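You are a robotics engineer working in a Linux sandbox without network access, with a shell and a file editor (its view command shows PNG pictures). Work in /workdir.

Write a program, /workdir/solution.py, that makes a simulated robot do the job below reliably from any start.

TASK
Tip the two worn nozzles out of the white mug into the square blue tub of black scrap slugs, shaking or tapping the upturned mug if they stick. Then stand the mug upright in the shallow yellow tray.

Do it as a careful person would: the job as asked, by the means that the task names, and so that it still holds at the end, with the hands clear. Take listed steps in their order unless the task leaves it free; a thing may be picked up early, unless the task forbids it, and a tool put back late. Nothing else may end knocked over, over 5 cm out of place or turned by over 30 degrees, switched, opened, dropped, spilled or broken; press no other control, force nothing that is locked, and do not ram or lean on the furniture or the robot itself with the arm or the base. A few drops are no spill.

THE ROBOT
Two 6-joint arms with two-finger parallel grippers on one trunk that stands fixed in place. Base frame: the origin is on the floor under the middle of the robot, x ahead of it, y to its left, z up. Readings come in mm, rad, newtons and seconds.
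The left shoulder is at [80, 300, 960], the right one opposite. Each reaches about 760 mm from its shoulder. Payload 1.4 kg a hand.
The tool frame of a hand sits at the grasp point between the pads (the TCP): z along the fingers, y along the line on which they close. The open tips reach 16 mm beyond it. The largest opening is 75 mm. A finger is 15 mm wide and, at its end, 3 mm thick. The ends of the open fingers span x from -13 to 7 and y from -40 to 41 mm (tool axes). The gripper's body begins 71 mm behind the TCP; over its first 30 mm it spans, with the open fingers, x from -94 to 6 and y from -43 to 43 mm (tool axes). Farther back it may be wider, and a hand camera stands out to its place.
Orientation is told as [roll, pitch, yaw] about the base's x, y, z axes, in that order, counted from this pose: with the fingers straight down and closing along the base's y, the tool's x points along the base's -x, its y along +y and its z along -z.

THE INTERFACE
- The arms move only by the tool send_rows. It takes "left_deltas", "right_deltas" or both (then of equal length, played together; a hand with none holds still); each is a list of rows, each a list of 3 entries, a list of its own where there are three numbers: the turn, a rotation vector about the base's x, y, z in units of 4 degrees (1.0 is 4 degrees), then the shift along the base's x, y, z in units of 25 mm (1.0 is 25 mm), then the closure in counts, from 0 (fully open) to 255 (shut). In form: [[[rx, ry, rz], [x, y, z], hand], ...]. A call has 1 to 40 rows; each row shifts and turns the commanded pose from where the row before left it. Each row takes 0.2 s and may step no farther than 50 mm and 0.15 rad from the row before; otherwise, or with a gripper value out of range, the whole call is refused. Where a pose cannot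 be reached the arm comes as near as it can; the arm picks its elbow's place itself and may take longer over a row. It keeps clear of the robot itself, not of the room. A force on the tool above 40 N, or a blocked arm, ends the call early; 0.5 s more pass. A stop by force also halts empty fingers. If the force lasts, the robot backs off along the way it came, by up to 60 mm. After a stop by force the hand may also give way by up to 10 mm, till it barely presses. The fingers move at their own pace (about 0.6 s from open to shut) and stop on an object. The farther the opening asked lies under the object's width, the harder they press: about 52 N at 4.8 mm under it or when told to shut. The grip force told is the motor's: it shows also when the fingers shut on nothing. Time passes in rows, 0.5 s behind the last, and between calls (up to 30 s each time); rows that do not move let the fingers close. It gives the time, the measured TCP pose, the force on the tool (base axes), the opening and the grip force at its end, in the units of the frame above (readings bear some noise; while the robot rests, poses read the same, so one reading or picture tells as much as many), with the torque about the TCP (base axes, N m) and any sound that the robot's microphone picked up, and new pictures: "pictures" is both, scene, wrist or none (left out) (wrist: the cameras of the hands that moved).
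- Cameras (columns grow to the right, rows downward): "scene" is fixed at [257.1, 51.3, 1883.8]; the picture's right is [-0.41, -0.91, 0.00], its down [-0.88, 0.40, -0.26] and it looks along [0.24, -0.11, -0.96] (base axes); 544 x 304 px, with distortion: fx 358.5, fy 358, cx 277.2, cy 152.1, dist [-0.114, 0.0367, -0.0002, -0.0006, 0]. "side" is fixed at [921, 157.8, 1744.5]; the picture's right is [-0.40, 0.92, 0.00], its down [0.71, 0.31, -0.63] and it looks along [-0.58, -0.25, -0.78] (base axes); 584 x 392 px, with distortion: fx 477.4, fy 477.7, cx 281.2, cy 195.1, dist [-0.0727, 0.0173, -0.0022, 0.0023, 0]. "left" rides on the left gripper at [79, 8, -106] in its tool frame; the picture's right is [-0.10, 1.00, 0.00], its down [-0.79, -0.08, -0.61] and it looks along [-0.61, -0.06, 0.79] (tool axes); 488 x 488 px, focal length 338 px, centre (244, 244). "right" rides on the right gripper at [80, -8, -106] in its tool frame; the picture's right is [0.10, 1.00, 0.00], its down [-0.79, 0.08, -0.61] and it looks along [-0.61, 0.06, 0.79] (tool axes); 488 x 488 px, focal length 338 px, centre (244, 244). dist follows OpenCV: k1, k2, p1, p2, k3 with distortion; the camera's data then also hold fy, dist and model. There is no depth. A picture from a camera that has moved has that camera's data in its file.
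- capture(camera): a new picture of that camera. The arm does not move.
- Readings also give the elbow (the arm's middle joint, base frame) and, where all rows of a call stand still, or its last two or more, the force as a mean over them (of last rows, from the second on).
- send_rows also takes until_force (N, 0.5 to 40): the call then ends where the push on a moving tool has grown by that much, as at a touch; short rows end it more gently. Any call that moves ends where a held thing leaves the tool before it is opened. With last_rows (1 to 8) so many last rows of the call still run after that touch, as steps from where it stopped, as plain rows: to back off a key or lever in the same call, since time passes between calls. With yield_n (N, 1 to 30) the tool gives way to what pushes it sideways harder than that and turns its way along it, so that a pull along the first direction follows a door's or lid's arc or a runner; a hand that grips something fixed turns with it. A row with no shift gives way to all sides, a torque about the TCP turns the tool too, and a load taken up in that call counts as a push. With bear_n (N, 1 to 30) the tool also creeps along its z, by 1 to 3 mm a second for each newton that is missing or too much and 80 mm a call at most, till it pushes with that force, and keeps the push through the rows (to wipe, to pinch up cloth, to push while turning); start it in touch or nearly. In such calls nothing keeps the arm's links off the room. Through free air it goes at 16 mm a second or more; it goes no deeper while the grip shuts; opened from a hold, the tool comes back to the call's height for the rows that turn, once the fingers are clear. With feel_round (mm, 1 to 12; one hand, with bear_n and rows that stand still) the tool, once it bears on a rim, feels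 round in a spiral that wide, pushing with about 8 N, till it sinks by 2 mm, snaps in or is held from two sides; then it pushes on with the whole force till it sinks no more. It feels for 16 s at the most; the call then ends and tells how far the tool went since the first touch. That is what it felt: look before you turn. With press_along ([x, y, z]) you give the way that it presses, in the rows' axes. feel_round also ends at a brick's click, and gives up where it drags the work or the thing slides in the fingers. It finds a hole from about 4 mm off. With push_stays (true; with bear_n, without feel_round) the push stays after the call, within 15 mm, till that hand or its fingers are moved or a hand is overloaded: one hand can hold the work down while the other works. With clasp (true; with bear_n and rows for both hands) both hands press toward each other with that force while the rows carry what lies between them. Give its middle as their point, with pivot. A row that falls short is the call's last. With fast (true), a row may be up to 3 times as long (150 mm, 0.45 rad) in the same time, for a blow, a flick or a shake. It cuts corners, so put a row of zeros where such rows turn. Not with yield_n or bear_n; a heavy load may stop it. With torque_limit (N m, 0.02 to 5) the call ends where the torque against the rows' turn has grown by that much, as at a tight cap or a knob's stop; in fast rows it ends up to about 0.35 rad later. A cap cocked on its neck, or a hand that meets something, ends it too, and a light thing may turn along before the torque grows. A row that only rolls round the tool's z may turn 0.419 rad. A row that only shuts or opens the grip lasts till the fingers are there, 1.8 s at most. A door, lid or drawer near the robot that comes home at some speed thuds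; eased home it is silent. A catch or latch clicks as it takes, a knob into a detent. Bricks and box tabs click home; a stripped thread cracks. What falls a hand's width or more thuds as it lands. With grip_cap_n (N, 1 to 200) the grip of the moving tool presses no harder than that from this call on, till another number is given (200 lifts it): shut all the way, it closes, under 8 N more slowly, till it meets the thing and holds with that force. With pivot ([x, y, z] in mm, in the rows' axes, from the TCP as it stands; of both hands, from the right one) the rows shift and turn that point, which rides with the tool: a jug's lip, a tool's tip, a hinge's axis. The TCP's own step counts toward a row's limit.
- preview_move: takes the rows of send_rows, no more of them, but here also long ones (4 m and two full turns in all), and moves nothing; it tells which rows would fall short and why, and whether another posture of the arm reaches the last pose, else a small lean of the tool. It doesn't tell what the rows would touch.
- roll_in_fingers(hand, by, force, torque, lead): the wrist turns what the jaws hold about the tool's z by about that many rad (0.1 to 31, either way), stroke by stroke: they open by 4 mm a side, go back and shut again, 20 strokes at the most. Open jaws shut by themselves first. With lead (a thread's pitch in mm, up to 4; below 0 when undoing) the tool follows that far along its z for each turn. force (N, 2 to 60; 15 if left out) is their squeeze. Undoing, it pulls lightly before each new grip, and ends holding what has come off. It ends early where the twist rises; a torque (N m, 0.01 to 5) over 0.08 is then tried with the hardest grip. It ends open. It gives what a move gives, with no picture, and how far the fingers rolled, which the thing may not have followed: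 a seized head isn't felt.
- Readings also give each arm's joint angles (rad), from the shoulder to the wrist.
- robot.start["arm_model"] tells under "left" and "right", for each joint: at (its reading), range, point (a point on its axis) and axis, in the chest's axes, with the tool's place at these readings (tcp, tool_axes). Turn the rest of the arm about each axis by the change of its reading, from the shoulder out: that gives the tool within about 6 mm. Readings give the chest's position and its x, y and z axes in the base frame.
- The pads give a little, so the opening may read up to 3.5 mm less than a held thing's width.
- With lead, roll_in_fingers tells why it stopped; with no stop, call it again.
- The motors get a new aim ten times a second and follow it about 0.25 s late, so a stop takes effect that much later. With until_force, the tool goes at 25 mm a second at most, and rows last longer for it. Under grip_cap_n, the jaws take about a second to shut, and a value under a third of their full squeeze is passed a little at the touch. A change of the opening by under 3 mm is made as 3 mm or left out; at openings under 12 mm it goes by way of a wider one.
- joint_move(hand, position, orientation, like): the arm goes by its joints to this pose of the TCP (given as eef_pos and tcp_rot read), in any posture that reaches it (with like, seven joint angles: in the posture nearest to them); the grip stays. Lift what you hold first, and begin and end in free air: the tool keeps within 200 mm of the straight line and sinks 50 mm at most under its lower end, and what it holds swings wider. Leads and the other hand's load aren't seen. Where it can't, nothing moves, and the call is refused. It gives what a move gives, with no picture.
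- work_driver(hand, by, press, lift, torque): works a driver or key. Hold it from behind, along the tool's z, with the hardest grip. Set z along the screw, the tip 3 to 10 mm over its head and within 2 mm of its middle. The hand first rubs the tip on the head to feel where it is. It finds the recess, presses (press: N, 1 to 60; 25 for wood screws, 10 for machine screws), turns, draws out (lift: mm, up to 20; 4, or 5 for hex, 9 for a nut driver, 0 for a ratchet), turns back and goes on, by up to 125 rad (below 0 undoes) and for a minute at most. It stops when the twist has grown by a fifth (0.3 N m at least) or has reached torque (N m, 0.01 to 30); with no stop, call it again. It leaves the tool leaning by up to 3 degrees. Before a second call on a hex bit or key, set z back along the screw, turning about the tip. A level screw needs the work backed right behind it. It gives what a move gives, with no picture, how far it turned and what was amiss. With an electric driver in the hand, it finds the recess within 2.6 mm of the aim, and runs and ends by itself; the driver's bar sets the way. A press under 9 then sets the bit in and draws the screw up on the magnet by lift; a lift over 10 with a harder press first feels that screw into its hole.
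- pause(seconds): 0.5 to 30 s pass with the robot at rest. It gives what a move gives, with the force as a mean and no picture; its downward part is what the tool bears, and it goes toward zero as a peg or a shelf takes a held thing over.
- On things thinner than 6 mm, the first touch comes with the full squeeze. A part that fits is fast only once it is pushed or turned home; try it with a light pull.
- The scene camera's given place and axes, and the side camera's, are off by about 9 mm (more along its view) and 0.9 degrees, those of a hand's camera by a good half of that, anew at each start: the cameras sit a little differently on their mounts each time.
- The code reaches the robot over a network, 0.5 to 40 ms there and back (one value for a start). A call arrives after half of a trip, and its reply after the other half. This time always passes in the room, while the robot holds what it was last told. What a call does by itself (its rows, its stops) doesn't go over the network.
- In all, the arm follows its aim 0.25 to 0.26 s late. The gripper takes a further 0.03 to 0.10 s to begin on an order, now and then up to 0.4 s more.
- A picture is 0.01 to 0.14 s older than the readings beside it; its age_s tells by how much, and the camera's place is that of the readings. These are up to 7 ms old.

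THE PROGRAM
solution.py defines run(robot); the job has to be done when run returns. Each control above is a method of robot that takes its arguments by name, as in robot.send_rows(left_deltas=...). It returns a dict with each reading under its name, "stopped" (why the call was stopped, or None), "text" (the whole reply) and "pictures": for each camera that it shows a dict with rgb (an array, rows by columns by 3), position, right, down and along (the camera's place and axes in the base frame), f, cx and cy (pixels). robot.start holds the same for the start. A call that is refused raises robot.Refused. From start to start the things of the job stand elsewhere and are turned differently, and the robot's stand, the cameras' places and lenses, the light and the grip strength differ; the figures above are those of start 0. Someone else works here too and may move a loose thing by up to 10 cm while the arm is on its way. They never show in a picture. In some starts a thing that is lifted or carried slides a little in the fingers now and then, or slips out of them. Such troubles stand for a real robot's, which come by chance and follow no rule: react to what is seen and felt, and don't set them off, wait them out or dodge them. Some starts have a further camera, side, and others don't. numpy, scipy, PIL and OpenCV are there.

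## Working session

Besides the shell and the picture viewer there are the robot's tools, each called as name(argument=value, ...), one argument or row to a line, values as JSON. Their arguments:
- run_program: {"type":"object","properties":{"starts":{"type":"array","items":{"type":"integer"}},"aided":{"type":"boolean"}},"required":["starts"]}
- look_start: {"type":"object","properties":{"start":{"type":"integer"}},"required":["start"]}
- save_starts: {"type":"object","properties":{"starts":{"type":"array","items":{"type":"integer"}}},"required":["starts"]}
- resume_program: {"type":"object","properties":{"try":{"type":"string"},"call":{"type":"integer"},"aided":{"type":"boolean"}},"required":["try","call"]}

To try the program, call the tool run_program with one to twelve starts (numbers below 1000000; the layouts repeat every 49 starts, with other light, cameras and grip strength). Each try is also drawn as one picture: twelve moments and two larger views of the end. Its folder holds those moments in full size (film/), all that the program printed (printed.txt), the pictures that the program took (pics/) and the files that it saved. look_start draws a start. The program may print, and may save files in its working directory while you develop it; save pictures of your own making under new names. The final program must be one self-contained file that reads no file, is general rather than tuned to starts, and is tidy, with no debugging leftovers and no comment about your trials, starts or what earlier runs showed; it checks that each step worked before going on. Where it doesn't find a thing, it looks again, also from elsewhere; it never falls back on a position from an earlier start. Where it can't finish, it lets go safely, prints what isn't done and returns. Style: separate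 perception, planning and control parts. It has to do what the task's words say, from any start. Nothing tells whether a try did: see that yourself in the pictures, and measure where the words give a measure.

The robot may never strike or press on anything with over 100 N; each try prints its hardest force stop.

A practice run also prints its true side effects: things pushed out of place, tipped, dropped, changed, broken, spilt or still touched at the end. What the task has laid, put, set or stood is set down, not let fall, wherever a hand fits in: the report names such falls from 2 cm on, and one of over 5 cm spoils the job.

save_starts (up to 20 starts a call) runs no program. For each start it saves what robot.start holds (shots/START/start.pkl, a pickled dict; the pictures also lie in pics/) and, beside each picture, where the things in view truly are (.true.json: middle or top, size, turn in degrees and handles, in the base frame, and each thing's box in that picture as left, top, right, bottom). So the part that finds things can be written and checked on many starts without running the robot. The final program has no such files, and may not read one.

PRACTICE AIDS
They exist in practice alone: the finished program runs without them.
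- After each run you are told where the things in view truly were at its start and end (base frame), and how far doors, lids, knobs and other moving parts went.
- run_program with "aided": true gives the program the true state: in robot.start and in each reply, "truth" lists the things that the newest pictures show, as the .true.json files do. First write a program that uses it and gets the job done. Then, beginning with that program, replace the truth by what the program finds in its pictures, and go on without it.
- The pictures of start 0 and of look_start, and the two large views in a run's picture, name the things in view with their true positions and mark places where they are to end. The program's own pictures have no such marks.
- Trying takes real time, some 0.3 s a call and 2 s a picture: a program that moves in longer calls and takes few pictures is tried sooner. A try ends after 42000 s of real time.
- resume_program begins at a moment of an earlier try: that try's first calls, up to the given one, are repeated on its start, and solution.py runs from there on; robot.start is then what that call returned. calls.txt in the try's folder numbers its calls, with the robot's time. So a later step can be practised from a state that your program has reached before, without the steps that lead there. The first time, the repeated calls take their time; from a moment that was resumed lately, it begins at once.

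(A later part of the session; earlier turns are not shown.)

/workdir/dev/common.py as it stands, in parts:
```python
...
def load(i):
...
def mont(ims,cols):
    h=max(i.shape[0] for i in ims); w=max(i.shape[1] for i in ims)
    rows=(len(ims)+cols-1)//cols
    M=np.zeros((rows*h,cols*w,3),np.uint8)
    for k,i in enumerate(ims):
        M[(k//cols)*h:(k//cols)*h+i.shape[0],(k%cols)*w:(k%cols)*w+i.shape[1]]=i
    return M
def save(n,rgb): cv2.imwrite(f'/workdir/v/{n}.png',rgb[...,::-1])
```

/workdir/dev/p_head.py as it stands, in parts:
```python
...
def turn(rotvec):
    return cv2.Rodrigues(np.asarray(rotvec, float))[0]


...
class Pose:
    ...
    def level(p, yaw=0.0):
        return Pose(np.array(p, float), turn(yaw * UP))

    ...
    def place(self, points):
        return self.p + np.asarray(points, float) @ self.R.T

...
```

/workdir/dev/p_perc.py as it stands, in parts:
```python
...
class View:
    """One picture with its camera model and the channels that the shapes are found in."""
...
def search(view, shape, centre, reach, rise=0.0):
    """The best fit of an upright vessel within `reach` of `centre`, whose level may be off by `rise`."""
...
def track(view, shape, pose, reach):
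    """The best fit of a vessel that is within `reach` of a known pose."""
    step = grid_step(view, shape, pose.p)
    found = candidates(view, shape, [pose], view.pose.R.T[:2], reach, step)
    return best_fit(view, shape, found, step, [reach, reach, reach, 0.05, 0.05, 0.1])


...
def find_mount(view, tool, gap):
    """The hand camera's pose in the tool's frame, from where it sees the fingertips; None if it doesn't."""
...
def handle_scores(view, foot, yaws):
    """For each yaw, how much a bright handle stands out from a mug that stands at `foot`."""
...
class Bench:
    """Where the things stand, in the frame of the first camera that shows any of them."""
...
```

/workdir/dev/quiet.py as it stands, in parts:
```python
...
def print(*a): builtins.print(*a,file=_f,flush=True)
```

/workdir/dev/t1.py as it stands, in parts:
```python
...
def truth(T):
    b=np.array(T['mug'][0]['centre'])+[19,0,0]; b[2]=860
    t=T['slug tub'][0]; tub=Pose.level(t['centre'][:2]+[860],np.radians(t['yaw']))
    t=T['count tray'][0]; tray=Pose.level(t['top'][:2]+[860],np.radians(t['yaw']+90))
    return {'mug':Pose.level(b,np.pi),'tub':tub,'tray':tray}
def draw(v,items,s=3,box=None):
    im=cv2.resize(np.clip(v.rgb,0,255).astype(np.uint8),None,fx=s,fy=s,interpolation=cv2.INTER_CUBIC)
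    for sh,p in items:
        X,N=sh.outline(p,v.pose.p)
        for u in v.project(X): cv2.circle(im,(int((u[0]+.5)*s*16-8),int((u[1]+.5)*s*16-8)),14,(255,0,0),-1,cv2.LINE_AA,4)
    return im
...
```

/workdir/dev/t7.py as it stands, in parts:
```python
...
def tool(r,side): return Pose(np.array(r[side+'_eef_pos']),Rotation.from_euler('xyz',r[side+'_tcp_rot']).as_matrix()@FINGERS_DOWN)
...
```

```bash
cd /workdir/dev; cat y2.py; echo ------; cat y4.py; echo ------; cat quiet.py common.py m.py t1.py t7.py t10.py mk.sh
```

```text
import numpy as np, pickle, itertools
KP=np.array([80,80,80,10,10,10.])
def rot_of(rpy): return Rot.from_euler('xyz',rpy).as_matrix()@R0
LOG=[]
class Arm:
    def __init__(s,robot,side):
        s.r=robot; s.side=side; s.K=Kin(robot.start,side); s.last=robot.start
        s.p,s.R=s.meas(); s.g=0; s.qw=s.q(); s.trim=np.zeros(6); s.W=0; s.com=np.zeros(3); s.qc=s.q()
    def meas(s): return np.array(s.last[s.side+'_eef_pos']),rot_of(s.last[s.side+'_tcp_rot'])
    def q(s): return np.array(s.last[s.side+'_joint angles'])[[0,1,3,4,5,6]]
    def sag(s,q):
        p,R,P,A=s.K.fk(q,True); return np.cross(A,p+R@s.com-P)[:,2]*1e-3/KP
    def follow(s,qs,g=None,W=None,speed=1.,hold=0,tag='',raw=False,**kw):
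        if g is not None: s.g=g
        W=s.W if W is None else W
        qc=[s.qc]+[np.clip(q+s.sag(q)*(s.W+(W-s.W)*(i+1)/len(qs))+s.trim,s.K.rng[:,0]+.02,s.K.rng[:,1]-.02) for i,q in enumerate(qs)]
        s.W=W; s.qw=qs[-1]
        if raw: Q=qc[1:]
        else:
            qc=np.array(qc); 
            fine=np.array([a+(b-a)*k/6 for a,b in zip(qc,qc[1:]) for k in range(6)]+[qc[-1]])
            P=[s.K.fk(q) for q in fine]
            c=np.r_[0,np.cumsum([max(np.linalg.norm(a[0]-b[0])/40,Rot.from_matrix(a[1]@b[1].T).magnitude()/.13,np.abs(u-v).max()/.2,1e-6) for a,b,u,v in zip(P,P[1:],fine,fine[1:])])]
            n=int(np.ceil(c[-1]/speed))+2
            w=np.minimum(np.minimum(np.arange(1,n+1),np.arange(n,0,-1)),2.); t=np.cumsum(w)/w.sum()*c[-1]
            Q=np.array([np.interp(t,c,fine[:,j]) for j in range(6)]).T
        Q=list(Q)+[Q[-1]]*hold
        rows=[]
        for q in Q:
            p,R=s.K.fk(q)
            rows.append([(np.degrees(Rot.from_matrix(R@s.R.T).as_rotvec())/4).tolist(),((p-s.p)/25).tolist(),int(s.g)]); s.p,s.R=p,R
        s.qc=Q[-1]
        for i in range(0,len(rows),40):
            k=dict(kw)
            if i+40<len(rows): k.pop('pictures',None)
            s.last=s.r.send_rows(**{s.side+'_deltas':rows[i:i+40]},**k)
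            LOG.append(dict(tag=tag,side=s.side,qc=s.qc,qw=s.qw,W=s.W,com=s.com,rep={a:b for a,b in s.last.items() if a!='pictures'}))
            s.report(tag)
        return s.last
    def report(s,tag):
        p,R=s.meas(); L=s.last; pw,Rw=s.K.fk(s.qw)
        x=[l for l in L['text'].split('\n') if not l.startswith(('left_','right_','chest','clock','truth')) and 'joints allow' not in l]
        print(tag,s.side[0],'t',L['clock'],'at',p.round(),'err',(p-pw).round(),np.degrees(Rot.from_matrix(R@Rw.T).as_rotvec()).round(1),'gap',L[s.side+'_finger_gap'],L['stopped'] or '',x or '')
        T=[t for t in L.get('truth',[]) if t['name'] in('mug','flush nozzle')]
        if T and L.get('pictures'): print('      ',' | '.join(f"{t['name'][-3:]} {t['centre']} y{t['yaw']} t{t['tilt']}"+(f" h{(R.T@(np.array(t['handles'][0])-p)).round()}" if t['name']=='mug' else '') for t in T).replace('.0',''))
    def line(s,p,R,q=None):
        q=s.qw if q is None else q
        p0,R0_=s.K.fk(q); w=Rot.from_matrix(R@R0_.T).as_rotvec(); n=int(max(1,np.linalg.norm(p-p0)/20,np.linalg.norm(w)/.1)); out=[]
        for k in range(1,n+1):
            q,e=s.K.ik(p0+(p-p0)*k/n,rv(w*k/n)@R0_,q); out.append(q)
        if e>2: print('IK',e)
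        return out
    def go(s,p,R,**kw): return s.follow(s.line(np.array(p,float),R),**kw)
    def fix(s,**kw):
        s.trim=s.trim+(s.qw-s.q()); return s.follow([s.qw],**kw)
def truth(rep,name): return [t for t in rep['truth'] if t['name']==name]
HAND=np.array([[x,y,z] for x in(-94,6) for y in(-50,50) for z in(-71,-100)]+[[95,8,-115],[-115,0,-166],[-10,0,-166],[0,0,16],[-90,0,-50]],float)
def pour_pose(K,q,Rm,tm,tub,floor):
    q=q.copy()
    for it in range(30):
        p,R,P,A=K.fk(q,True); u=R@Rm[:,2]; base=p+R@tm
        d=np.array([0,0,-1.])+u[2]*u; d/=np.linalg.norm(d)+0.1
        lip=base+95*u+39*d
        low=min((p+HAND@R.T)[:,2].min(),base[2]+min(0,95*u[2])-39*np.hypot(*u[:2]))
        e=np.r_[tub[:2]-u[:2]*25-lip[:2],floor-low]
        if np.abs(e).max()<.5: break
        J=np.cross(A[:3],lip-P[:3]).T
        dq=np.linalg.solve(J.T@J+100*np.eye(3),J.T@e); q[:3]=np.clip(q[:3]+dq*min(1,.3/np.abs(dq).max()),K.rng[:3,0]+.3,K.rng[:3,1]-.1)
    return q,np.abs(e).max(),np.degrees(np.arccos(u[2])),lip
def run(robot):
    try: job(robot)
    finally: pickle.dump(LOG,open('log.pkl','wb'))

def job(robot):
    L=Arm(robot,'left'); Rr=Arm(robot,'right'); K=L.K
    Rr.go(Rr.p+[0,0,100],Rr.R); Rr.go([300,-450,1020],pitched(1.2,0),tag='park')
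    L.go(L.p+[0,0,100],L.R,tag='up')
    m=truth(robot.start,'mug')[0]; b=np.array(m['centre'])+[19,0,0]; b[2]=860
    yaw=np.arctan2(b[1]+37-300,b[0]-60); a=np.radians(32); Rg=pitched(a,yaw); f=np.array([np.cos(yaw),np.sin(yaw),0]); n=np.array([-f[1],f[0],0])
    g=b+36*n+4*f+[0,0,88]
    L.go(g-60*f+[0,0,70],Rg,tag='pre',g=130,pictures='wrist')
    L.go(g-10*f+[0,0,40],Rg,tag='pre',pictures='wrist')
    L.go(g,Rg,speed=.4,tag='in',pictures='wrist')
    L.follow([L.qw],g=255,hold=3,tag='shut',pictures='both')
    Rm=Rg.T@rv([0,0,0]); tm=Rg.T@(b-g); L.com=tm+Rm@[-4,0,42]; L.trim*=0
    L.follow([L.qw],W=3.5,speed=.2,tag='bear')
    rep=L.go(g+[0,0,40],Rg,speed=.4,tag='lift',pictures='both')
    rep=L.go(g+[0,0,100],Rg,speed=.4,tag='lift',pictures='both')
    if rep['left_finger_gap']<1: return
    tub=np.array(truth(robot.start,'slug tub')[0]['centre'])
    best=None
    for q4,q5 in itertools.product(range(0,71,10),range(100,161,5)):
        q,e,tilt,lip=pour_pose(K,np.radians([50,50,60,q4,q5,-114]),Rm,tm,tub,955)
        if e<1 and (best is None or tilt-.15*lip[2]>best[0]): best=(tilt-.15*lip[2],q,tilt,lip)
    qe=best[1]; print('end',np.degrees(qe).round(),best[2:])
    Ru=pitched(a,-0.6); qs,_=K.ik(np.r_[tub[:2],955]-Ru@tm,Ru,L.qw)
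    path=[]; q=qs; tl=[]
    for s in np.linspace(0,1,25):
        q=q.copy(); q[3:]=qs[3:]+(qe[3:]-qs[3:])*s
        q,e,tilt,lip=pour_pose(K,q,Rm,tm,tub,955); path.append(q); tl.append(tilt)
        if e>1: print('pour e',s,e)
    L.go(*K.fk(path[0]),tag='over',pictures='both')
    k=[int(np.searchsorted(tl,t)) for t in (0,95,110,120,999)]
    for i,j in zip(k,k[1:]):
        if j>i: L.follow(path[i:j],speed=.6,hold=2,tag='pour%d'%tl[min(j,25)-1],pictures='both')
    robot.capture(camera='side')
    L.follow(path[::-1],tag='back',pictures='both')
------
import numpy as np, pickle, itertools
KP=np.array([80,80,80,10,10,10.])
def rot_of(rpy): return Rot.from_euler('xyz',rpy).as_matrix()@R0
LOG=[]
class Arm:
    def __init__(s,robot,side):
        s.r=robot; s.side=side; s.K=Kin(robot.start,side); s.last=robot.start
        s.p,s.R=s.meas(); s.g=0; s.qw=s.q(); s.trim=np.zeros(6); s.W=0; s.com=np.zeros(3); s.qc=s.q()
    def meas(s): return np.array(s.last[s.side+'_eef_pos']),rot_of(s.last[s.side+'_tcp_rot'])
    def q(s): return np.array(s.last[s.side+'_joint angles'])[[0,1,3,4,5,6]]
    def sag(s,q):
        p,R,P,A=s.K.fk(q,True); return np.cross(A,p+R@s.com-P)[:,2]*1e-3/KP
    def follow(s,qs,g=None,W=None,speed=1.,hold=0,tag='',raw=False,**kw):
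        if g is not None: s.g=g
        W=s.W if W is None else W
        qc=[s.qc]+[np.clip(q+s.sag(q)*(s.W+(W-s.W)*(i+1)/len(qs))+s.trim,s.K.rng[:,0]+.02,s.K.rng[:,1]-.02) for i,q in enumerate(qs)]
        s.W=W; s.qw=qs[-1]
        if raw: Q=qc[1:]
        else:
            qc=np.array(qc); 
            fine=np.array([a+(b-a)*k/6 for a,b in zip(qc,qc[1:]) for k in range(6)]+[qc[-1]])
            P=[s.K.fk(q) for q in fine]
            c=np.r_[0,np.cumsum([max(np.linalg.norm(a[0]-b[0])/40,Rot.from_matrix(a[1]@b[1].T).magnitude()/.13,np.abs(u-v).max()/.2,1e-6) for a,b,u,v in zip(P,P[1:],fine,fine[1:])])]
            n=int(np.ceil(c[-1]/speed))+2
            w=np.minimum(np.minimum(np.arange(1,n+1),np.arange(n,0,-1)),2.); t=np.cumsum(w)/w.sum()*c[-1]
            Q=np.array([np.interp(t,c,fine[:,j]) for j in range(6)]).T
        Q=list(Q)+[Q[-1]]*hold
        rows=[]
        for q in Q:
            p,R=s.K.fk(q)
            rows.append([(np.degrees(Rot.from_matrix(R@s.R.T).as_rotvec())/4).tolist(),((p-s.p)/25).tolist(),int(s.g)]); s.p,s.R=p,R
        s.qc=Q[-1]
        for i in range(0,len(rows),40):
            k=dict(kw)
            if i+40<len(rows): k.pop('pictures',None)
            s.last=s.r.send_rows(**{s.side+'_deltas':rows[i:i+40]},**k)
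            LOG.append(dict(tag=tag,side=s.side,qc=s.qc,qw=s.qw,W=s.W,com=s.com,rep={a:b for a,b in s.last.items() if a!='pictures'}))
            s.report(tag)
        return s.last
    def report(s,tag):
        p,R=s.meas(); L=s.last; pw,Rw=s.K.fk(s.qw)
        x=[l for l in L['text'].split('\n') if not l.startswith(('left_','right_','chest','clock','truth')) and 'joints allow' not in l]
        print(tag,s.side[0],'t',L['clock'],'at',p.round(),'err',(p-pw).round(),np.degrees(Rot.from_matrix(R@Rw.T).as_rotvec()).round(1),'gap',L[s.side+'_finger_gap'],L['stopped'] or '',x or '')
        T=[t for t in L.get('truth',[]) if t['name'] in('mug','flush nozzle')]
        if T and L.get('pictures'): print('      ',' | '.join(f"{t['name'][-3:]} {t['centre']} y{t['yaw']} t{t['tilt']}"+(f" h{(R.T@(np.array(t['handles'][0])-p)).round()}" if t['name']=='mug' else '') for t in T).replace('.0',''))
    def line(s,p,R,q=None):
        q=s.qw if q is None else q
        p0,R0_=s.K.fk(q); w=Rot.from_matrix(R@R0_.T).as_rotvec(); n=int(max(1,np.linalg.norm(p-p0)/20,np.linalg.norm(w)/.1)); out=[]
        for k in range(1,n+1):
            q,e=s.K.ik(p0+(p-p0)*k/n,rv(w*k/n)@R0_,q); out.append(q)
        if e>2: print('IK',e)
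        return out
    def go(s,p,R,**kw): return s.follow(s.line(np.array(p,float),R),**kw)
    def fix(s,**kw):
        s.trim=s.trim+(s.qw-s.q()); return s.follow([s.qw],**kw)
def truth(rep,name): return [t for t in rep['truth'] if t['name']==name]
HAND=np.array([[x,y,z] for x in(-94,6) for y in(-50,50) for z in(-71,-100)]+[[95,8,-115],[-115,0,-166],[-10,0,-166],[0,0,16],[-90,0,-50]],float)
def pour_pose(K,q,Rm,tm,tub,floor):
    q=q.copy()
    for it in range(30):
        p,R,P,A=K.fk(q,True); u=R@Rm[:,2]; base=p+R@tm
        d=np.array([0,0,-1.])+u[2]*u; d/=np.linalg.norm(d)+0.1
        lip=base+95*u+39*d
        low=min((p+HAND@R.T)[:,2].min(),base[2]+min(0,95*u[2])-39*np.hypot(*u[:2]))
        e=np.r_[tub[:2]-u[:2]*25-lip[:2],floor-low]
        if np.abs(e).max()<.5: break
        J=np.cross(A[:3],lip-P[:3]).T
        dq=np.linalg.solve(J.T@J+100*np.eye(3),J.T@e); q[:3]=np.clip(q[:3]+dq*min(1,.3/np.abs(dq).max()),K.rng[:3,0]+.3,K.rng[:3,1]-.1)
    return q,np.abs(e).max(),np.degrees(np.arccos(u[2])),lip
def run(robot):
    try: job(robot)
    finally: pickle.dump(LOG,open('log.pkl','wb'))

def look_pose(K,target,dist,elev,off=0.3,dyaw=0):
    target=np.array(target,float); d=target-K.pt[0]; yaw=np.arctan2(d[1],d[0])+dyaw; f=np.array([np.cos(yaw),np.sin(yaw),0])
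    cam=target-dist*(np.cos(elev)*f-[0,0,np.sin(elev)]); R=pitched(elev-off+np.radians(37.6),yaw)
    return cam-R@[81,0,-105],R

from scipy.optimize import least_squares
def aim(K,target,frm,q0,off=0.28):
    target=np.array(target,float); frm=np.array(frm,float)
    c=np.cos(np.radians(37.6)-off); ax=np.array([-np.sin(np.radians(37.6)-off),0,c])
    def res(q):
        p,R=K.fk(q); cam=p+R@[81,0,-105]; d=target-cam
        return np.r_[(cam-frm)/10,30*(d/np.linalg.norm(d)-R@ax),.3*(q-q0)]
    r=least_squares(res,q0,bounds=(np.radians([-140,-80,27,-84,15,-114]),np.radians([140,110,165,84,165,114])))
    print('aim',np.degrees(r.x).round(),r.fun[:6].round(1)); return r.x
def job(robot):
    A={k:Arm(robot,k) for k in('left','right')}; L=A['left']; Rr=A['right']; V=[]
    for k,a in A.items():
        a.go(a.p+[0,0,100],a.R); sg=1 if k=='left' else -1
        a.go([300,450*sg,1050],pitched(1.1,0))
    q=aim(Rr.K,[400,110,1130],[380,-260,1150],np.radians([-20,0,100,60,60,-60])); Rr.follow([q])
    for p,R in (([500,110,1130],pitched(0,0)),([500,110,1130],rv([np.pi/2,0,0])@pitched(0,0)),([500,110,1130],rv([-np.pi/2,0,0])@pitched(0,0)),([400,10,1130],pitched(0,-1.4))):
        L.go(p,R,g=128); V.append(robot.capture(camera='right'))
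    L.go([400,300,1080],pitched(.7,0))
    m=truth(robot.start,'mug')[0]; b=np.array(m['centre'])+[19,0,0]; b[2]=860
    yaw=np.arctan2(b[1]+37-300,b[0]-60); a=np.radians(40); Rg=pitched(a,yaw); f=np.array([np.cos(yaw),np.sin(yaw),0]); n=np.array([-f[1],f[0],0])
    g=b+36*n+6*f+[0,0,81]
    V.append(L.go(g-30*f+[0,0,110],Rg,tag='pre',g=0,pictures='wrist'))
    V.append(L.go(g+[0,0,70],Rg,tag='pre',g=100,pictures='wrist'))
    V.append(L.go(g+[0,0,40],Rg,tag='pre',pictures='wrist'))
    V.append(L.go(g,Rg,speed=.4,tag='in',pictures='wrist'))
    V.append(L.follow([L.qw],g=255,hold=3,tag='shut',pictures='both'))
    tm=Rg.T@(b-g); um=Rg.T@[0,0,1]; L.com=tm+42*um
    L.follow([L.qw],W=3.5,speed=.2,tag='bear')
    V.append(L.go(g+[0,0,100],Rg,speed=.4,tag='lift',pictures='both'))
    for tilt in (45,60):
        R=rv([np.radians(tilt),0,0])@pitched(a,0); rim=np.array([450,90,1080.]); L.go(rim-R@(tm+95*um),R,tag='show')
        Rr.follow([aim(Rr.K,rim,rim+250*R@um,Rr.qw)]); V.append(robot.capture(camera='right'))
    pickle.dump((robot.start,V),open('views.pkl','wb'))
------
import builtins
_f=open('dbg.txt','w')
def print(*a): builtins.print(*a,file=_f,flush=True)
import pickle, json, numpy as np, glob, os, cv2
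def load(i):
    s=pickle.load(open(f'/workdir/shots/{i}/start.pkl','rb'))
    T={}
    for f in glob.glob(f'/workdir/shots/{i}/pics/*.true.json'):
        for t in json.load(open(f))['things']:
            T.setdefault(t['name'],[])
            if not any(u.get('centre')==t.get('centre') and u.get('top')==t.get('top') for u in T[t['name']]):
                T[t['name']].append(t)
    return s,T
def mont(ims,cols):
    h=max(i.shape[0] for i in ims); w=max(i.shape[1] for i in ims)
    rows=(len(ims)+cols-1)//cols
    M=np.zeros((rows*h,cols*w,3),np.uint8)
    for k,i in enumerate(ims):
        M[(k//cols)*h:(k//cols)*h+i.shape[0],(k%cols)*w:(k%cols)*w+i.shape[1]]=i
    return M
def save(n,rgb): cv2.imwrite(f'/workdir/v/{n}.png',rgb[...,::-1])
import sys
from common import *
d=glob.glob(f'/workdir/runs/{sys.argv[1]}*')[0]; cols=int(sys.argv[2]); sc=float(sys.argv[3])
fs=[]
for pat in sys.argv[4:]: fs+=sorted(glob.glob(f'{d}/{pat}'))
ims=[]
for f in fs:
    im=cv2.imread(f)[...,::-1].copy(); im=cv2.resize(im,None,fx=sc,fy=sc,interpolation=cv2.INTER_AREA if sc<1 else cv2.INTER_CUBIC); cv2.putText(im,os.path.basename(f)[:-4],(2,14),0,0.5,(255,255,0),1); ims.append(im)
save('m',mont(ims,cols))
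from common import *
exec(open('p_head.py').read()+open('p_perc.py').read())
def truth(T):
    b=np.array(T['mug'][0]['centre'])+[19,0,0]; b[2]=860
    t=T['slug tub'][0]; tub=Pose.level(t['centre'][:2]+[860],np.radians(t['yaw']))
    t=T['count tray'][0]; tray=Pose.level(t['top'][:2]+[860],np.radians(t['yaw']+90))
    return {'mug':Pose.level(b,np.pi),'tub':tub,'tray':tray}
def draw(v,items,s=3,box=None):
    im=cv2.resize(np.clip(v.rgb,0,255).astype(np.uint8),None,fx=s,fy=s,interpolation=cv2.INTER_CUBIC)
    for sh,p in items:
        X,N=sh.outline(p,v.pose.p)
        for u in v.project(X): cv2.circle(im,(int((u[0]+.5)*s*16-8),int((u[1]+.5)*s*16-8)),14,(255,0,0),-1,cv2.LINE_AA,4)
    return im
FREE=[30,30,30,.1,.1,.2]; FLAT=[30,30,.01,1e-4,1e-4,.2]
exec(open('t1.py').read())
def tool(r,side): return Pose(np.array(r[side+'_eef_pos']),Rotation.from_euler('xyz',r[side+'_tcp_rot']).as_matrix()@FINGERS_DOWN)
if __name__=='__main__':
    ims=[]; M=[]
    for i in range(40):
        s,T=load(i); v=View('left',s['pictures']['left']); t=tool(s,'left'); m=t.inverse()@v.pose; M.append(np.r_[m.p,np.degrees(rotvec_of(m.R))])
        if i in(0,3,8,12,19,21):
            im=cv2.resize((255*(v.rgb[150:330,110:400]/255).clip(0,1)**.6).astype(np.uint8),None,fx=1.8,fy=1.8,interpolation=cv2.INTER_CUBIC)
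            for P in([[7,y,16] for y in(37.5,40.5,-37.5,-40.5)]+[[0,y,16] for y in(37.5,-37.5)]+[[-13,y,16] for y in(37.5,-37.5)]):
                u=(v.project(t.place(P))-[110,150]+.5)*1.8; cv2.circle(im,(int(u[0]),int(u[1])),2,(255,0,0),-1)
            ims.append(im)
    save('a',mont(ims,3)); print(np.mean(M,0).round(1),np.std(M,0).round(1))
exec(open('t1.py').read()+open('p_plan.py').read())
import time,sys
np.set_printoptions(linewidth=200,suppress=True)
for i in eval(sys.argv[1]):
    s,T=load(i); G=truth(T); ch=Chain(s,'left'); g=Ground(860.,{TUB:G['tub'],TRAY:G['tray']}); t0=time.time()
    D=[int(np.hypot(*(G[k].p-ch.points[0])[:2])) for k in('mug','tray','tub')]
    try:
        yaw,pitch=plan_pinch(ch,g,G['mug'],True); held=pinch(ch,G['mug'].p,yaw,pitch).inverse()@G['mug']
        P=plan_pour(ch,g,held); M=[ch.tool(q)@held for q in P]; m=plan_stand(ch,g,held)
        tl=np.degrees([x.tilt for x in M]); lz=[lip_of(x)[0][2] for x in M]
        print(i,D,f'p{np.degrees(pitch):.0f} room{room_in_tray(G["tray"],m):.0f} tilt{tl[-1]:.0f} lip',np.interp([95,110,120,140],tl,lz).round(),np.degrees(P[0]).round(),np.degrees(P[-1]).round(),f'jump{np.degrees(np.abs(np.diff(P,axis=0)).max()):.0f} {time.time()-t0:.1f}s')
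    except Trouble as e: print(i,D,e)
#!/bin/bash
cat /workdir/dev/kin.py /workdir/dev/lib0.py /workdir/dev/$1 > /workdir/solution.py
```

```bash
cd /workdir/dev; python -c "
from common import *
ims=[cv2.imread('/workdir/start0/pics/000_%s.png'%n)[...,::-1] for n in ('scene','side','left','right')]
save('a',mont(ims,2))"; cat t8.py; ls /workdir/runs; ls /workdir/runs/010_start1; tail -c 1500 /workdir/runs/010_start1/printed.txt
```

```text
exec(open('t7.py').read().split("if __name__")[0])
from scipy.optimize import minimize
np.set_printoptions(linewidth=200,suppress=True)
def fing(v,t,gap):
    F=Fingers(gap); P,N=F.outline(t,v.pose.p); img=np.log(cv2.GaussianBlur(v.channel['white'],(0,0),1.5)+8)
    g=np.stack(np.meshgrid(np.arange(-15,15.1,1.5),np.arange(-15,15.1,1.5),np.arange(-24,24.1,4)),-1).reshape(-1,3)@v.pose.R.T
    e=np.tanh(np.nan_to_num(v.sample(img,P+1.5*N+g[:,None])-v.sample(img,P-1.5*N+g[:,None]))/.3).mean(1)
    return fit_outline(v,F,t.shifted(g[e.argmax()]),[6,6,6,.015,.015,.015],(6,4,3,2,2))
D=[]
for i in range(40):
    s,T=load(i)
    for side in('left','right'):
        v=View(side,s['pictures'][side]); v.rgb=v.purity=None; v.channel={'white':v.channel['white']}; t=tool(s,side); D.append((v,t,s[side+'_finger_gap'],side))
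def setp(x): Fingers.corners=np.array([[6.5,x[0],-20],[6.5,x[1],x[2]],[6.5,x[3],16],[6.5,0,16],[x[4],0,16],[x[5],0,-12]],float)
x=np.array([16,10,-8,2.4,-5,-27.]); setp(x)
S=[fing(v,t,g) for v,t,g,_ in D]; print(np.sort([s.support for s in S]).round(2)[::8])
good=np.argsort([-s.support for s in S])[:14]
def cost(x):
    setp(x); c=[]
    for k in good:
        v,t,g,_=D[k]; F=Fingers(g); f=fit_outline(v,F,Pose(S[k].pose.place([0,0,10])-t.R@[0,0,10],t.R),[6,6,6,.012,.012,.012],(5,3,2)); _,_,o,ok=match_edges(v,F,f.pose,4); c.append(np.mean(np.where(ok,np.minimum(np.abs(o),1.5),1.5)))
    return np.mean(c)
r=minimize(cost,x,method='Nelder-Mead',options=dict(maxfev=300,initial_simplex=np.r_[[x],x+np.diag([2,1,2,.5,2,3])])); print(r.x.round(1),r.fun); setp(r.x)
S=[fing(v,t,g) for v,t,g,_ in D]
for side in('left','right'):
    K=[k for k in range(80) if D[k][3]==side]; print(np.sort([S[k].support for k in K]).round(2)[::3])
    E=np.array([np.r_[D[k][1].local(S[k].pose.p),np.degrees(rotvec_of(D[k][1].R.T@S[k].pose.R))] for k in K if S[k].support>.7]); print(len(E),E.mean(0).round(1),E.std(0).round(1),np.abs(E).max(0).round(1))
003_start0
004_start0
005_start1
005_start2
006_start10
006_start15
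006_start24
006_start3
006_start33
006_start4
006_start6
006_start8
007_start33
008_start1
008_start33
009_start19
009_start33
009_start8
010_start1
calls.txt
dbg.txt
film
film.png
log.pkl
pics
printed.txt
solution.py
views.pkl
```

View /workdir/v/a.png

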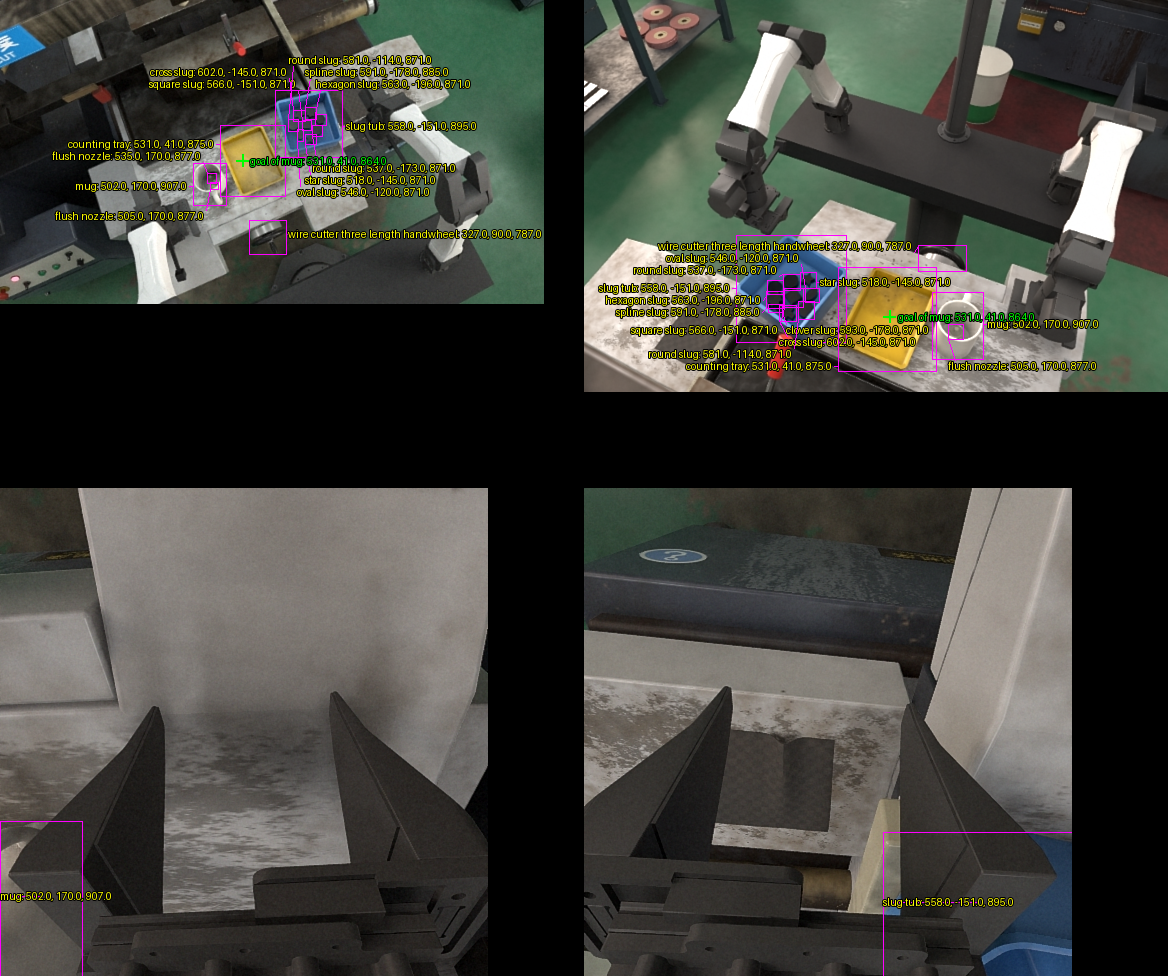

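```bash
cd /workdir/dev; cat > t11.py <<'EOF'
exec(open('t7.py').read().split("if __name__")[0])
import time,sys
np.set_printoptions(linewidth=200,suppress=True)
for i in eval(sys.argv[1]):
    s,T=load(i); G=truth(T); t0=time.time(); B=Bench()
    for n in ('scene','side'):
        if n in s['pictures']: B.add(View(n,s['pictures'][n]))
    t1=time.time()
    m=find_mount(View('left',s['pictures']['left']),tool(s,'left'),s['left_finger_gap'])
    E={k.name:(p.p-G[k.name].p) for k,p in B.poses.items()}
    ref=E.get('mug',np.zeros(3))
    print(i,'side' in s['pictures'],{k:(e-(ref if k!='mug' else 0)).round().tolist() for k,e in E.items()},'mount',None if m is None else m.p.round(),f'{t1-t0:.1f} {time.time()-t1:.1f}')
EOF
python t11.py "range(40)"
```

```text
0 True {'tub': [5.0, 3.0, 0.0], 'tray': [3.0, 2.0, -0.0], 'mug': [-19.0, -28.0, 2.0]} mount [  85.    8. -107.] 1.7 0.1
1 True {'tub': [3.0, 1.0, 0.0], 'tray': [2.0, -0.0, -0.0], 'mug': [10.0, -27.0, 2.0]} mount [  78.    4. -104.] 1.3 0.1
2 True {'tub': [2.0, 4.0, -0.0], 'tray': [0.0, 2.0, 0.0], 'mug': [-13.0, -8.0, 18.0]} mount [ 73.  10. -96.] 1.6 0.1
3 True {'tub': [12.0, 2.0, -0.0], 'tray': [5.0, 1.0, -0.0], 'mug': [8.0, -15.0, 5.0]} mount [ 80.   9. -96.] 1.3 0.1
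4 True {'tub': [3.0, 10.0, -0.0], 'tray': [1.0, 5.0, 0.0], 'mug': [-10.0, 7.0, -5.0]} mount None 1.1 0.1
5 True {'tub': [1.0, 3.0, 0.0], 'tray': [2.0, 1.0, 0.0], 'mug': [0.0, -15.0, 20.0]} mount [  82.   12. -116.] 1.7 0.1
6 True {'tub': [1.0, 4.0, -0.0], 'tray': [2.0, 2.0, 0.0], 'mug': [-7.0, -1.0, 8.0]} mount [  80.    7. -102.] 1.6 0.1
7 True {'tub': [-0.0, 2.0, -0.0], 'tray': [1.0, 1.0, 0.0], 'mug': [1.0, 13.0, 8.0]} mount [ 76.  11. -98.] 1.6 0.1
8 True {'tub': [1.0, 4.0, -0.0], 'tray': [0.0, 2.0, 0.0], 'mug': [-13.0, -0.0, 10.0]} mount [ 76.   8. -96.] 1.3 0.1
9 True {'tub': [2.0, 2.0, -0.0], 'tray': [1.0, 1.0, 0.0], 'mug': [10.0, -1.0, 7.0]} mount [  87.    9. -109.] 1.5 0.1
10 True {'tub': [3.0, 2.0, -0.0], 'tray': [2.0, 1.0, 0.0], 'mug': [3.0, -11.0, 10.0]} mount None 1.4 0.1
11 True {'tub': [1.0, 4.0, -0.0], 'tray': [1.0, 2.0, 0.0], 'mug': [4.0, -1.0, -10.0]} mount [  82.   10. -105.] 1.5 0.1
12 True {'tub': [-1.0, 5.0, -0.0], 'tray': [0.0, 2.0, 0.0], 'mug': [-0.0, 13.0, 8.0]} mount [  82.    7. -102.] 1.3 0.1
13 True {'tub': [2.0, 2.0, -0.0], 'tray': [2.0, 1.0, 0.0], 'mug': [-7.0, -0.0, 8.0]} mount [ 79.  15. -99.] 1.6 0.1
14 True {'tub': [6.0, 2.0, -0.0], 'tray': [4.0, 1.0, 0.0], 'mug': [5.0, -13.0, -6.0]} mount [  79.    2. -102.] 1.6 0.1
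15 True {'tub': [9.0, 4.0, -0.0], 'tray': [4.0, 2.0, 0.0], 'mug': [-1.0, 14.0, -12.0]} mount [  77.   11. -100.] 1.4 0.1
16 True {'tub': [-0.0, 2.0, -0.0], 'tray': [1.0, 1.0, 0.0], 'mug': [-9.0, 2.0, 5.0]} mount [  82.   10. -106.] 1.7 0.1
17 True {'tub': [-3.0, 2.0, -0.0], 'tray': [-0.0, 1.0, 0.0], 'mug': [-2.0, -3.0, 23.0]} mount [  84.    6. -104.] 1.8 0.1
18 True {'tub': [-2.0, 2.0, -0.0], 'tray': [-0.0, 1.0, 0.0], 'mug': [14.0, 1.0, 6.0]} mount [  86.    2. -115.] 1.5 0.1
19 True {'tub': [6.0, 4.0, -0.0], 'tray': [3.0, 3.0, 0.0], 'mug': [-4.0, -2.0, -5.0]} mount [  74.    9. -100.] 1.3 0.1
20 True {'tub': [1.0, 2.0, -0.0], 'tray': [2.0, 1.0, 0.0], 'mug': [6.0, -13.0, 15.0]} mount [  80.    9. -107.] 1.6 0.1
21 True {'tub': [1.0, 3.0, -0.0], 'tray': [3.0, 1.0, 0.0], 'mug': [18.0, 14.0, 6.0]} mount [ 83.   7. -99.] 1.6 0.1
22 True {'tub': [1.0, 2.0, -0.0], 'tray': [2.0, 1.0, 0.0], 'mug': [14.0, -3.0, 9.0]} mount [  86.   11. -107.] 1.5 0.1
23 True {'tub': [3.0, 2.0, -0.0], 'tray': [2.0, 1.0, -0.0], 'mug': [5.0, -6.0, 1.0]} mount [  80.   11. -108.] 1.7 0.1
24 True {'tub': [-0.0, 3.0, -0.0], 'tray': [1.0, 2.0, 0.0], 'mug': [9.0, 18.0, 20.0]} mount [  76.    3. -107.] 1.8 0.1
25 True {'tub': [6.0, 7.0, -0.0], 'tray': [5.0, 3.0, -0.0], 'mug': [5.0, -1.0, 22.0]} mount [  86.    7. -109.] 1.4 0.1
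26 True {'tub': [5.0, 3.0, -0.0], 'tray': [4.0, 2.0, 0.0], 'mug': [10.0, -6.0, 7.0]} mount [ 75.   9. -97.] 1.8 0.1
27 True {'tub': [3.0, 0.0, -0.0], 'tray': [2.0, 0.0, 0.0], 'mug': [-9.0, 1.0, 31.0]} mount [  85.   12. -115.] 4.8 0.1
28 True {'tub': [0.0, -1.0, -0.0], 'tray': [2.0, 0.0, 0.0], 'mug': [11.0, -9.0, 10.0]} mount [  86.    3. -103.] 1.6 0.1
29 True {'tub': [2.0, 1.0, -0.0], 'tray': [2.0, 0.0, 0.0], 'mug': [4.0, 0.0, 1.0]} mount [  80.    7. -108.] 1.5 0.1
30 True {'tub': [-1.0, 2.0, 0.0], 'tray': [1.0, 1.0, -0.0], 'mug': [3.0, -15.0, 9.0]} mount [  85.    9. -115.] 1.7 0.1
31 True {'tub': [1.0, 4.0, -0.0], 'tray': [1.0, 1.0, -0.0], 'mug': [11.0, -13.0, 3.0]} mount [  80.   10. -106.] 1.2 0.1
32 True {'tub': [5.0, 5.0, -0.0], 'tray': [3.0, 1.0, -0.0], 'mug': [3.0, -4.0, 32.0]} mount [ 69.   9. -99.] 1.2 0.1
33 True {'tub': [6.0, 2.0, 0.0], 'tray': [3.0, 1.0, -0.0], 'mug': [-9.0, -16.0, 9.0]} mount [  78.    7. -111.] 1.8 0.1
34 True {'tub': [-1.0, 4.0, -0.0], 'tray': [1.0, 3.0, 0.0], 'mug': [8.0, 18.0, 6.0]} mount [  85.    9. -112.] 1.7 0.1
35 True {'tub': [-4.0, 4.0, 0.0], 'tray': [-1.0, 1.0, -0.0], 'mug': [-8.0, -10.0, 10.0]} mount [  72.   10. -100.] 1.6 0.1
36 True {'tub': [4.0, 3.0, -0.0], 'tray': [4.0, -0.0, 0.0], 'mug': [3.0, -4.0, 8.0]} mount [  86.   11. -110.] 1.2 0.1
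37 True {'tub': [4.0, 6.0, -0.0], 'tray': [3.0, 3.0, 0.0], 'mug': [8.0, 14.0, -3.0]} mount [  78.    3. -105.] 1.2 0.1
38 True {'tub': [-3.0, 2.0, -0.0], 'tray': [-1.0, 2.0, 0.0], 'mug': [-22.0, 18.0, -4.0]} mount [ 76.   8. -94.] 1.1 0.1
39 True {'tub': [4.0, 3.0, -0.0], 'tray': [2.0, 2.0, 0.0], 'mug': [-7.0, 13.0, 2.0]} mount [  85.    8. -108.] 1.3 0.1
```

```bash
cd /workdir/dev; cat > t12.py <<'EOF'
exec(open('t7.py').read().split("if __name__")[0])
import time,sys
np.set_printoptions(linewidth=200,suppress=True)
s,V=pickle.load(open('/workdir/runs/010_start1/views.pkl','rb'))
m=find_mount(View('left',s['pictures']['left']),tool(s,'left'),s['left_finger_gap'])
ims=[]
for r in V[4:10]:
    v=View('left',r['pictures']['left']); t=tool(r,'left'); v.pose=t@m
    M=[x for x in r['truth'] if x['name']=='mug'][0]; b=np.array(M['centre'])+[19,0,-47.5]
    t0=time.time(); f=search(v,MUG,b+[30,-20,10],130,40); t1=time.time(); g=track(v,MUG,Pose.level(b+[5,5,5]),30); t2=time.time()
    yaws=np.radians(np.arange(0,360,5)); sc=handle_scores(v,Pose(f.pose.p,f.pose.R@turn(-f.pose.yaw*UP)),yaws)
    for x in (f,g): print((x.pose.place([0,0,95])-b-[0,0,95]).round(1),np.degrees(x.pose.tilt).round(1),round(x.support,2),round(x.merit,2),round(x.doubt,2),end=' | ')
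    print(f'{t1-t0:.1f} {t2-t1:.1f}',np.degrees(yaws[sc.argmax()]),sc.max().round(2),M['yaw'])
    ims.append(draw(v,[(MUG,g.pose)],1))
save('a',mont(ims,3))
EOF
python t12.py
```

```text
[-1.2  2.   6. ] 2.5 0.91 0.92 0.61 | [-1.2  2.   6. ] 2.4 0.9 0.91 0.6 | 0.7 0.0 310.0 0.43 180.0
[-1.   1.6  4.4] 2.7 0.96 0.96 0.39 | [-1.   1.6  4.4] 2.7 0.95 0.96 0.39 | 0.7 0.0 290.0 0.43 180.0
[-1.9  0.7  3.3] 2.8 0.91 0.86 0.43 | [-1.9  0.7  3.3] 2.8 0.93 0.87 0.43 | 0.9 0.0 125.00000000000001 0.34 180.0
[  43.1 -116.5   23.8] 6.2 0.29 0.24 29.6 | [11.8 11.4 16.8] 1.7 0.21 0.18 0.88 | 1.0 0.0 130.0 0.2 180.0
[  42.5 -118.7   26.3] 2.8 0.28 0.22 28.0 | [ 7.8 -4.7 34.1] 3.2 0.16 0.08 0.87 | 1.0 0.0 130.0 0.2 -171.0
[98.8 -5.8 28.6] 4.1 0.2 0.21 2.04 | [16.3 13.6 35.7] 0.5 0.14 0.08 0.99 | 1.0 0.0 0.0 0.2 -170.0
```

View /workdir/v/a.png

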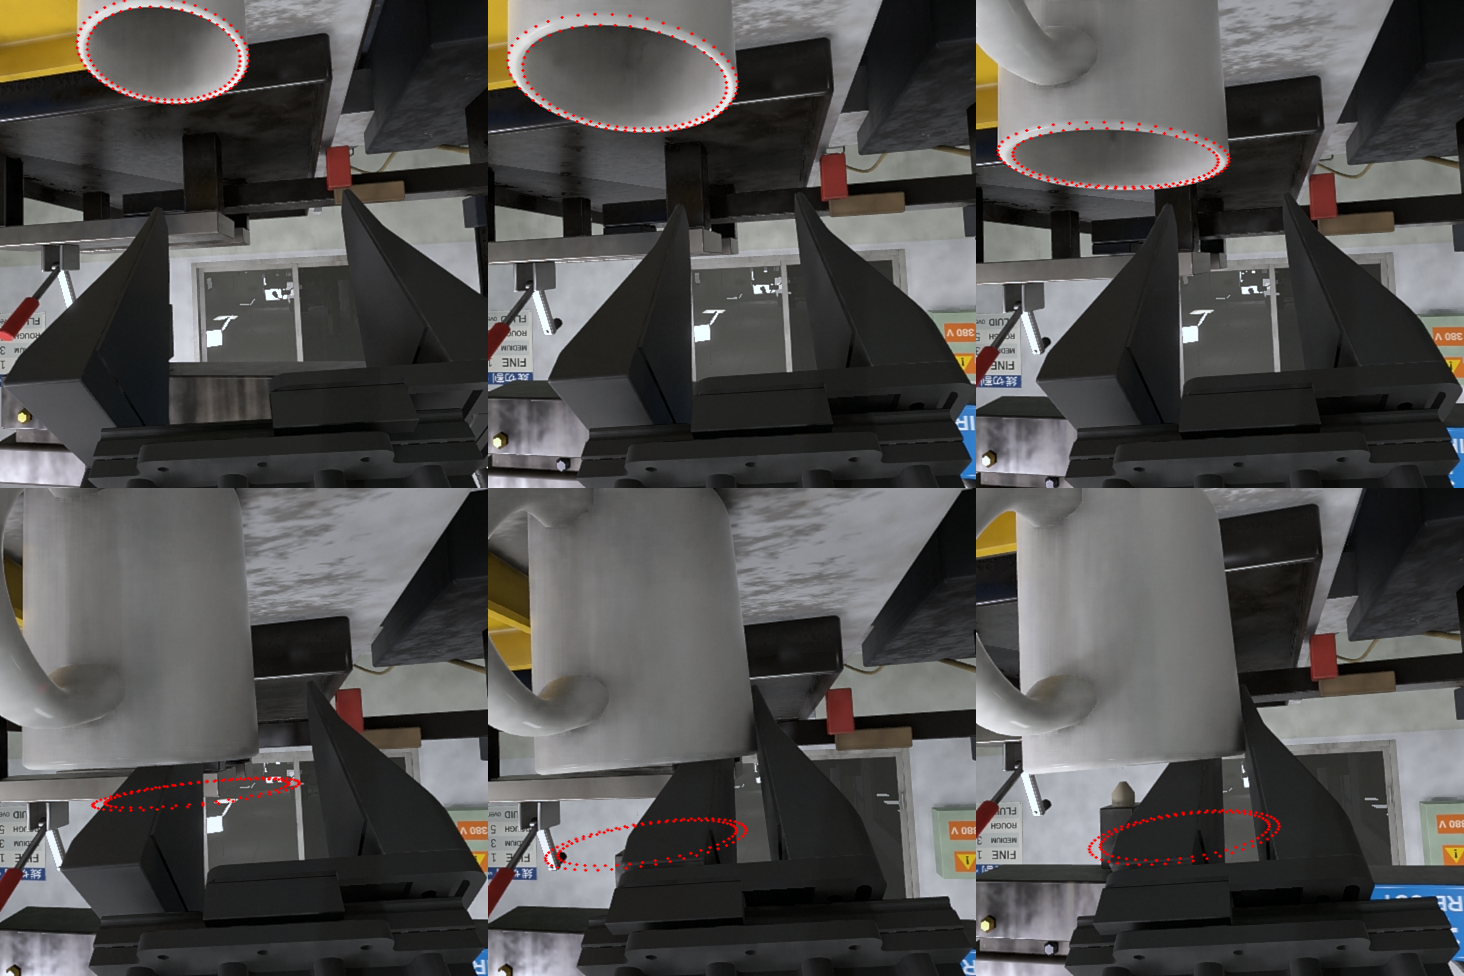

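```bash
cd /workdir/dev; cat > t13.py <<'EOF'
exec(open('t7.py').read().split("if __name__")[0])
yaws=np.radians(np.arange(0,360,5)); out=[]
for i in range(40):
    s,T=load(i); G=truth(T); row=[]; tot=0
    for n in ('scene','side'):
        v=View(n,s['pictures'][n]); f=search(v,MUG,G['mug'].p,50)
        sc=handle_scores(v,Pose.level(f.pose.p),yaws); tot=tot+sc
        far=np.abs(np.degrees(yaws)-180)>30
        row.append(f'{np.degrees(yaws[sc.argmax()]):.0f}({sc[~far].max():.2f}/{sc[far].max():.2f})')
    out.append(f'{i}:'+' '.join(row)+f' {np.degrees(yaws[tot.argmax()]):.0f}')
for k in range(0,40,2): print(' | '.join(out[k:k+2]))
EOF
python t13.py
```

```text
0:185(0.88/0.40) 180(0.97/0.58) 180 | 1:185(0.72/0.39) 175(0.62/0.24) 185
2:180(0.99/0.45) 180(0.65/0.37) 180 | 3:180(0.78/0.56) 180(0.86/0.32) 180
4:180(0.50/0.24) 185(0.81/0.07) 185 | 5:185(0.85/0.54) 185(0.51/0.35) 185
6:180(0.64/0.42) 175(0.67/0.42) 180 | 7:180(0.95/0.45) 180(0.86/0.30) 180
8:175(0.44/0.42) 185(0.52/0.30) 185 | 9:185(0.61/0.35) 175(0.67/0.21) 185
10:185(0.79/0.54) 185(0.75/0.28) 185 | 11:180(0.52/0.40) 185(0.60/0.28) 185
12:180(0.57/0.30) 185(0.62/0.31) 180 | 13:180(0.62/0.29) 180(0.82/0.59) 180
14:185(0.94/0.45) 185(0.77/0.44) 185 | 15:180(0.78/0.30) 185(0.92/0.49) 180
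16:185(0.72/0.36) 185(0.48/0.39) 185 | 17:180(1.00/0.41) 185(0.95/0.51) 180
18:180(0.99/0.29) 180(0.97/0.52) 180 | 19:180(0.87/0.38) 230(0.15/0.66) 180
20:90(0.25/0.30) 185(0.84/0.41) 185 | 21:180(0.57/0.46) 260(0.56/0.57) 180
22:180(0.62/0.37) 180(0.45/0.24) 180 | 23:185(0.88/0.74) 180(0.62/0.37) 180
24:185(0.66/0.34) 180(0.43/0.27) 180 | 25:180(0.79/0.54) 175(0.54/0.49) 180
26:180(0.54/0.28) 185(0.76/0.43) 185 | 27:180(0.44/0.14) 180(0.91/0.50) 180
28:185(0.67/0.45) 180(0.83/0.49) 180 | 29:75(0.69/0.80) 180(0.69/0.33) 180
30:180(0.77/0.28) 185(0.90/0.49) 185 | 31:180(0.53/0.33) 280(0.25/0.33) 180
32:180(0.86/0.46) 180(0.95/0.74) 180 | 33:180(0.98/0.57) 185(0.63/0.46) 185
34:180(0.89/0.25) 185(0.62/0.31) 185 | 35:180(0.89/0.69) 185(0.61/0.59) 180
36:245(-0.01/0.62) 180(0.93/0.72) 265 | 37:175(0.59/0.14) 185(0.49/0.26) 175
38:180(0.99/0.47) 180(0.74/0.47) 180 | 39:180(0.95/0.50) 180(0.47/0.36) 180
```

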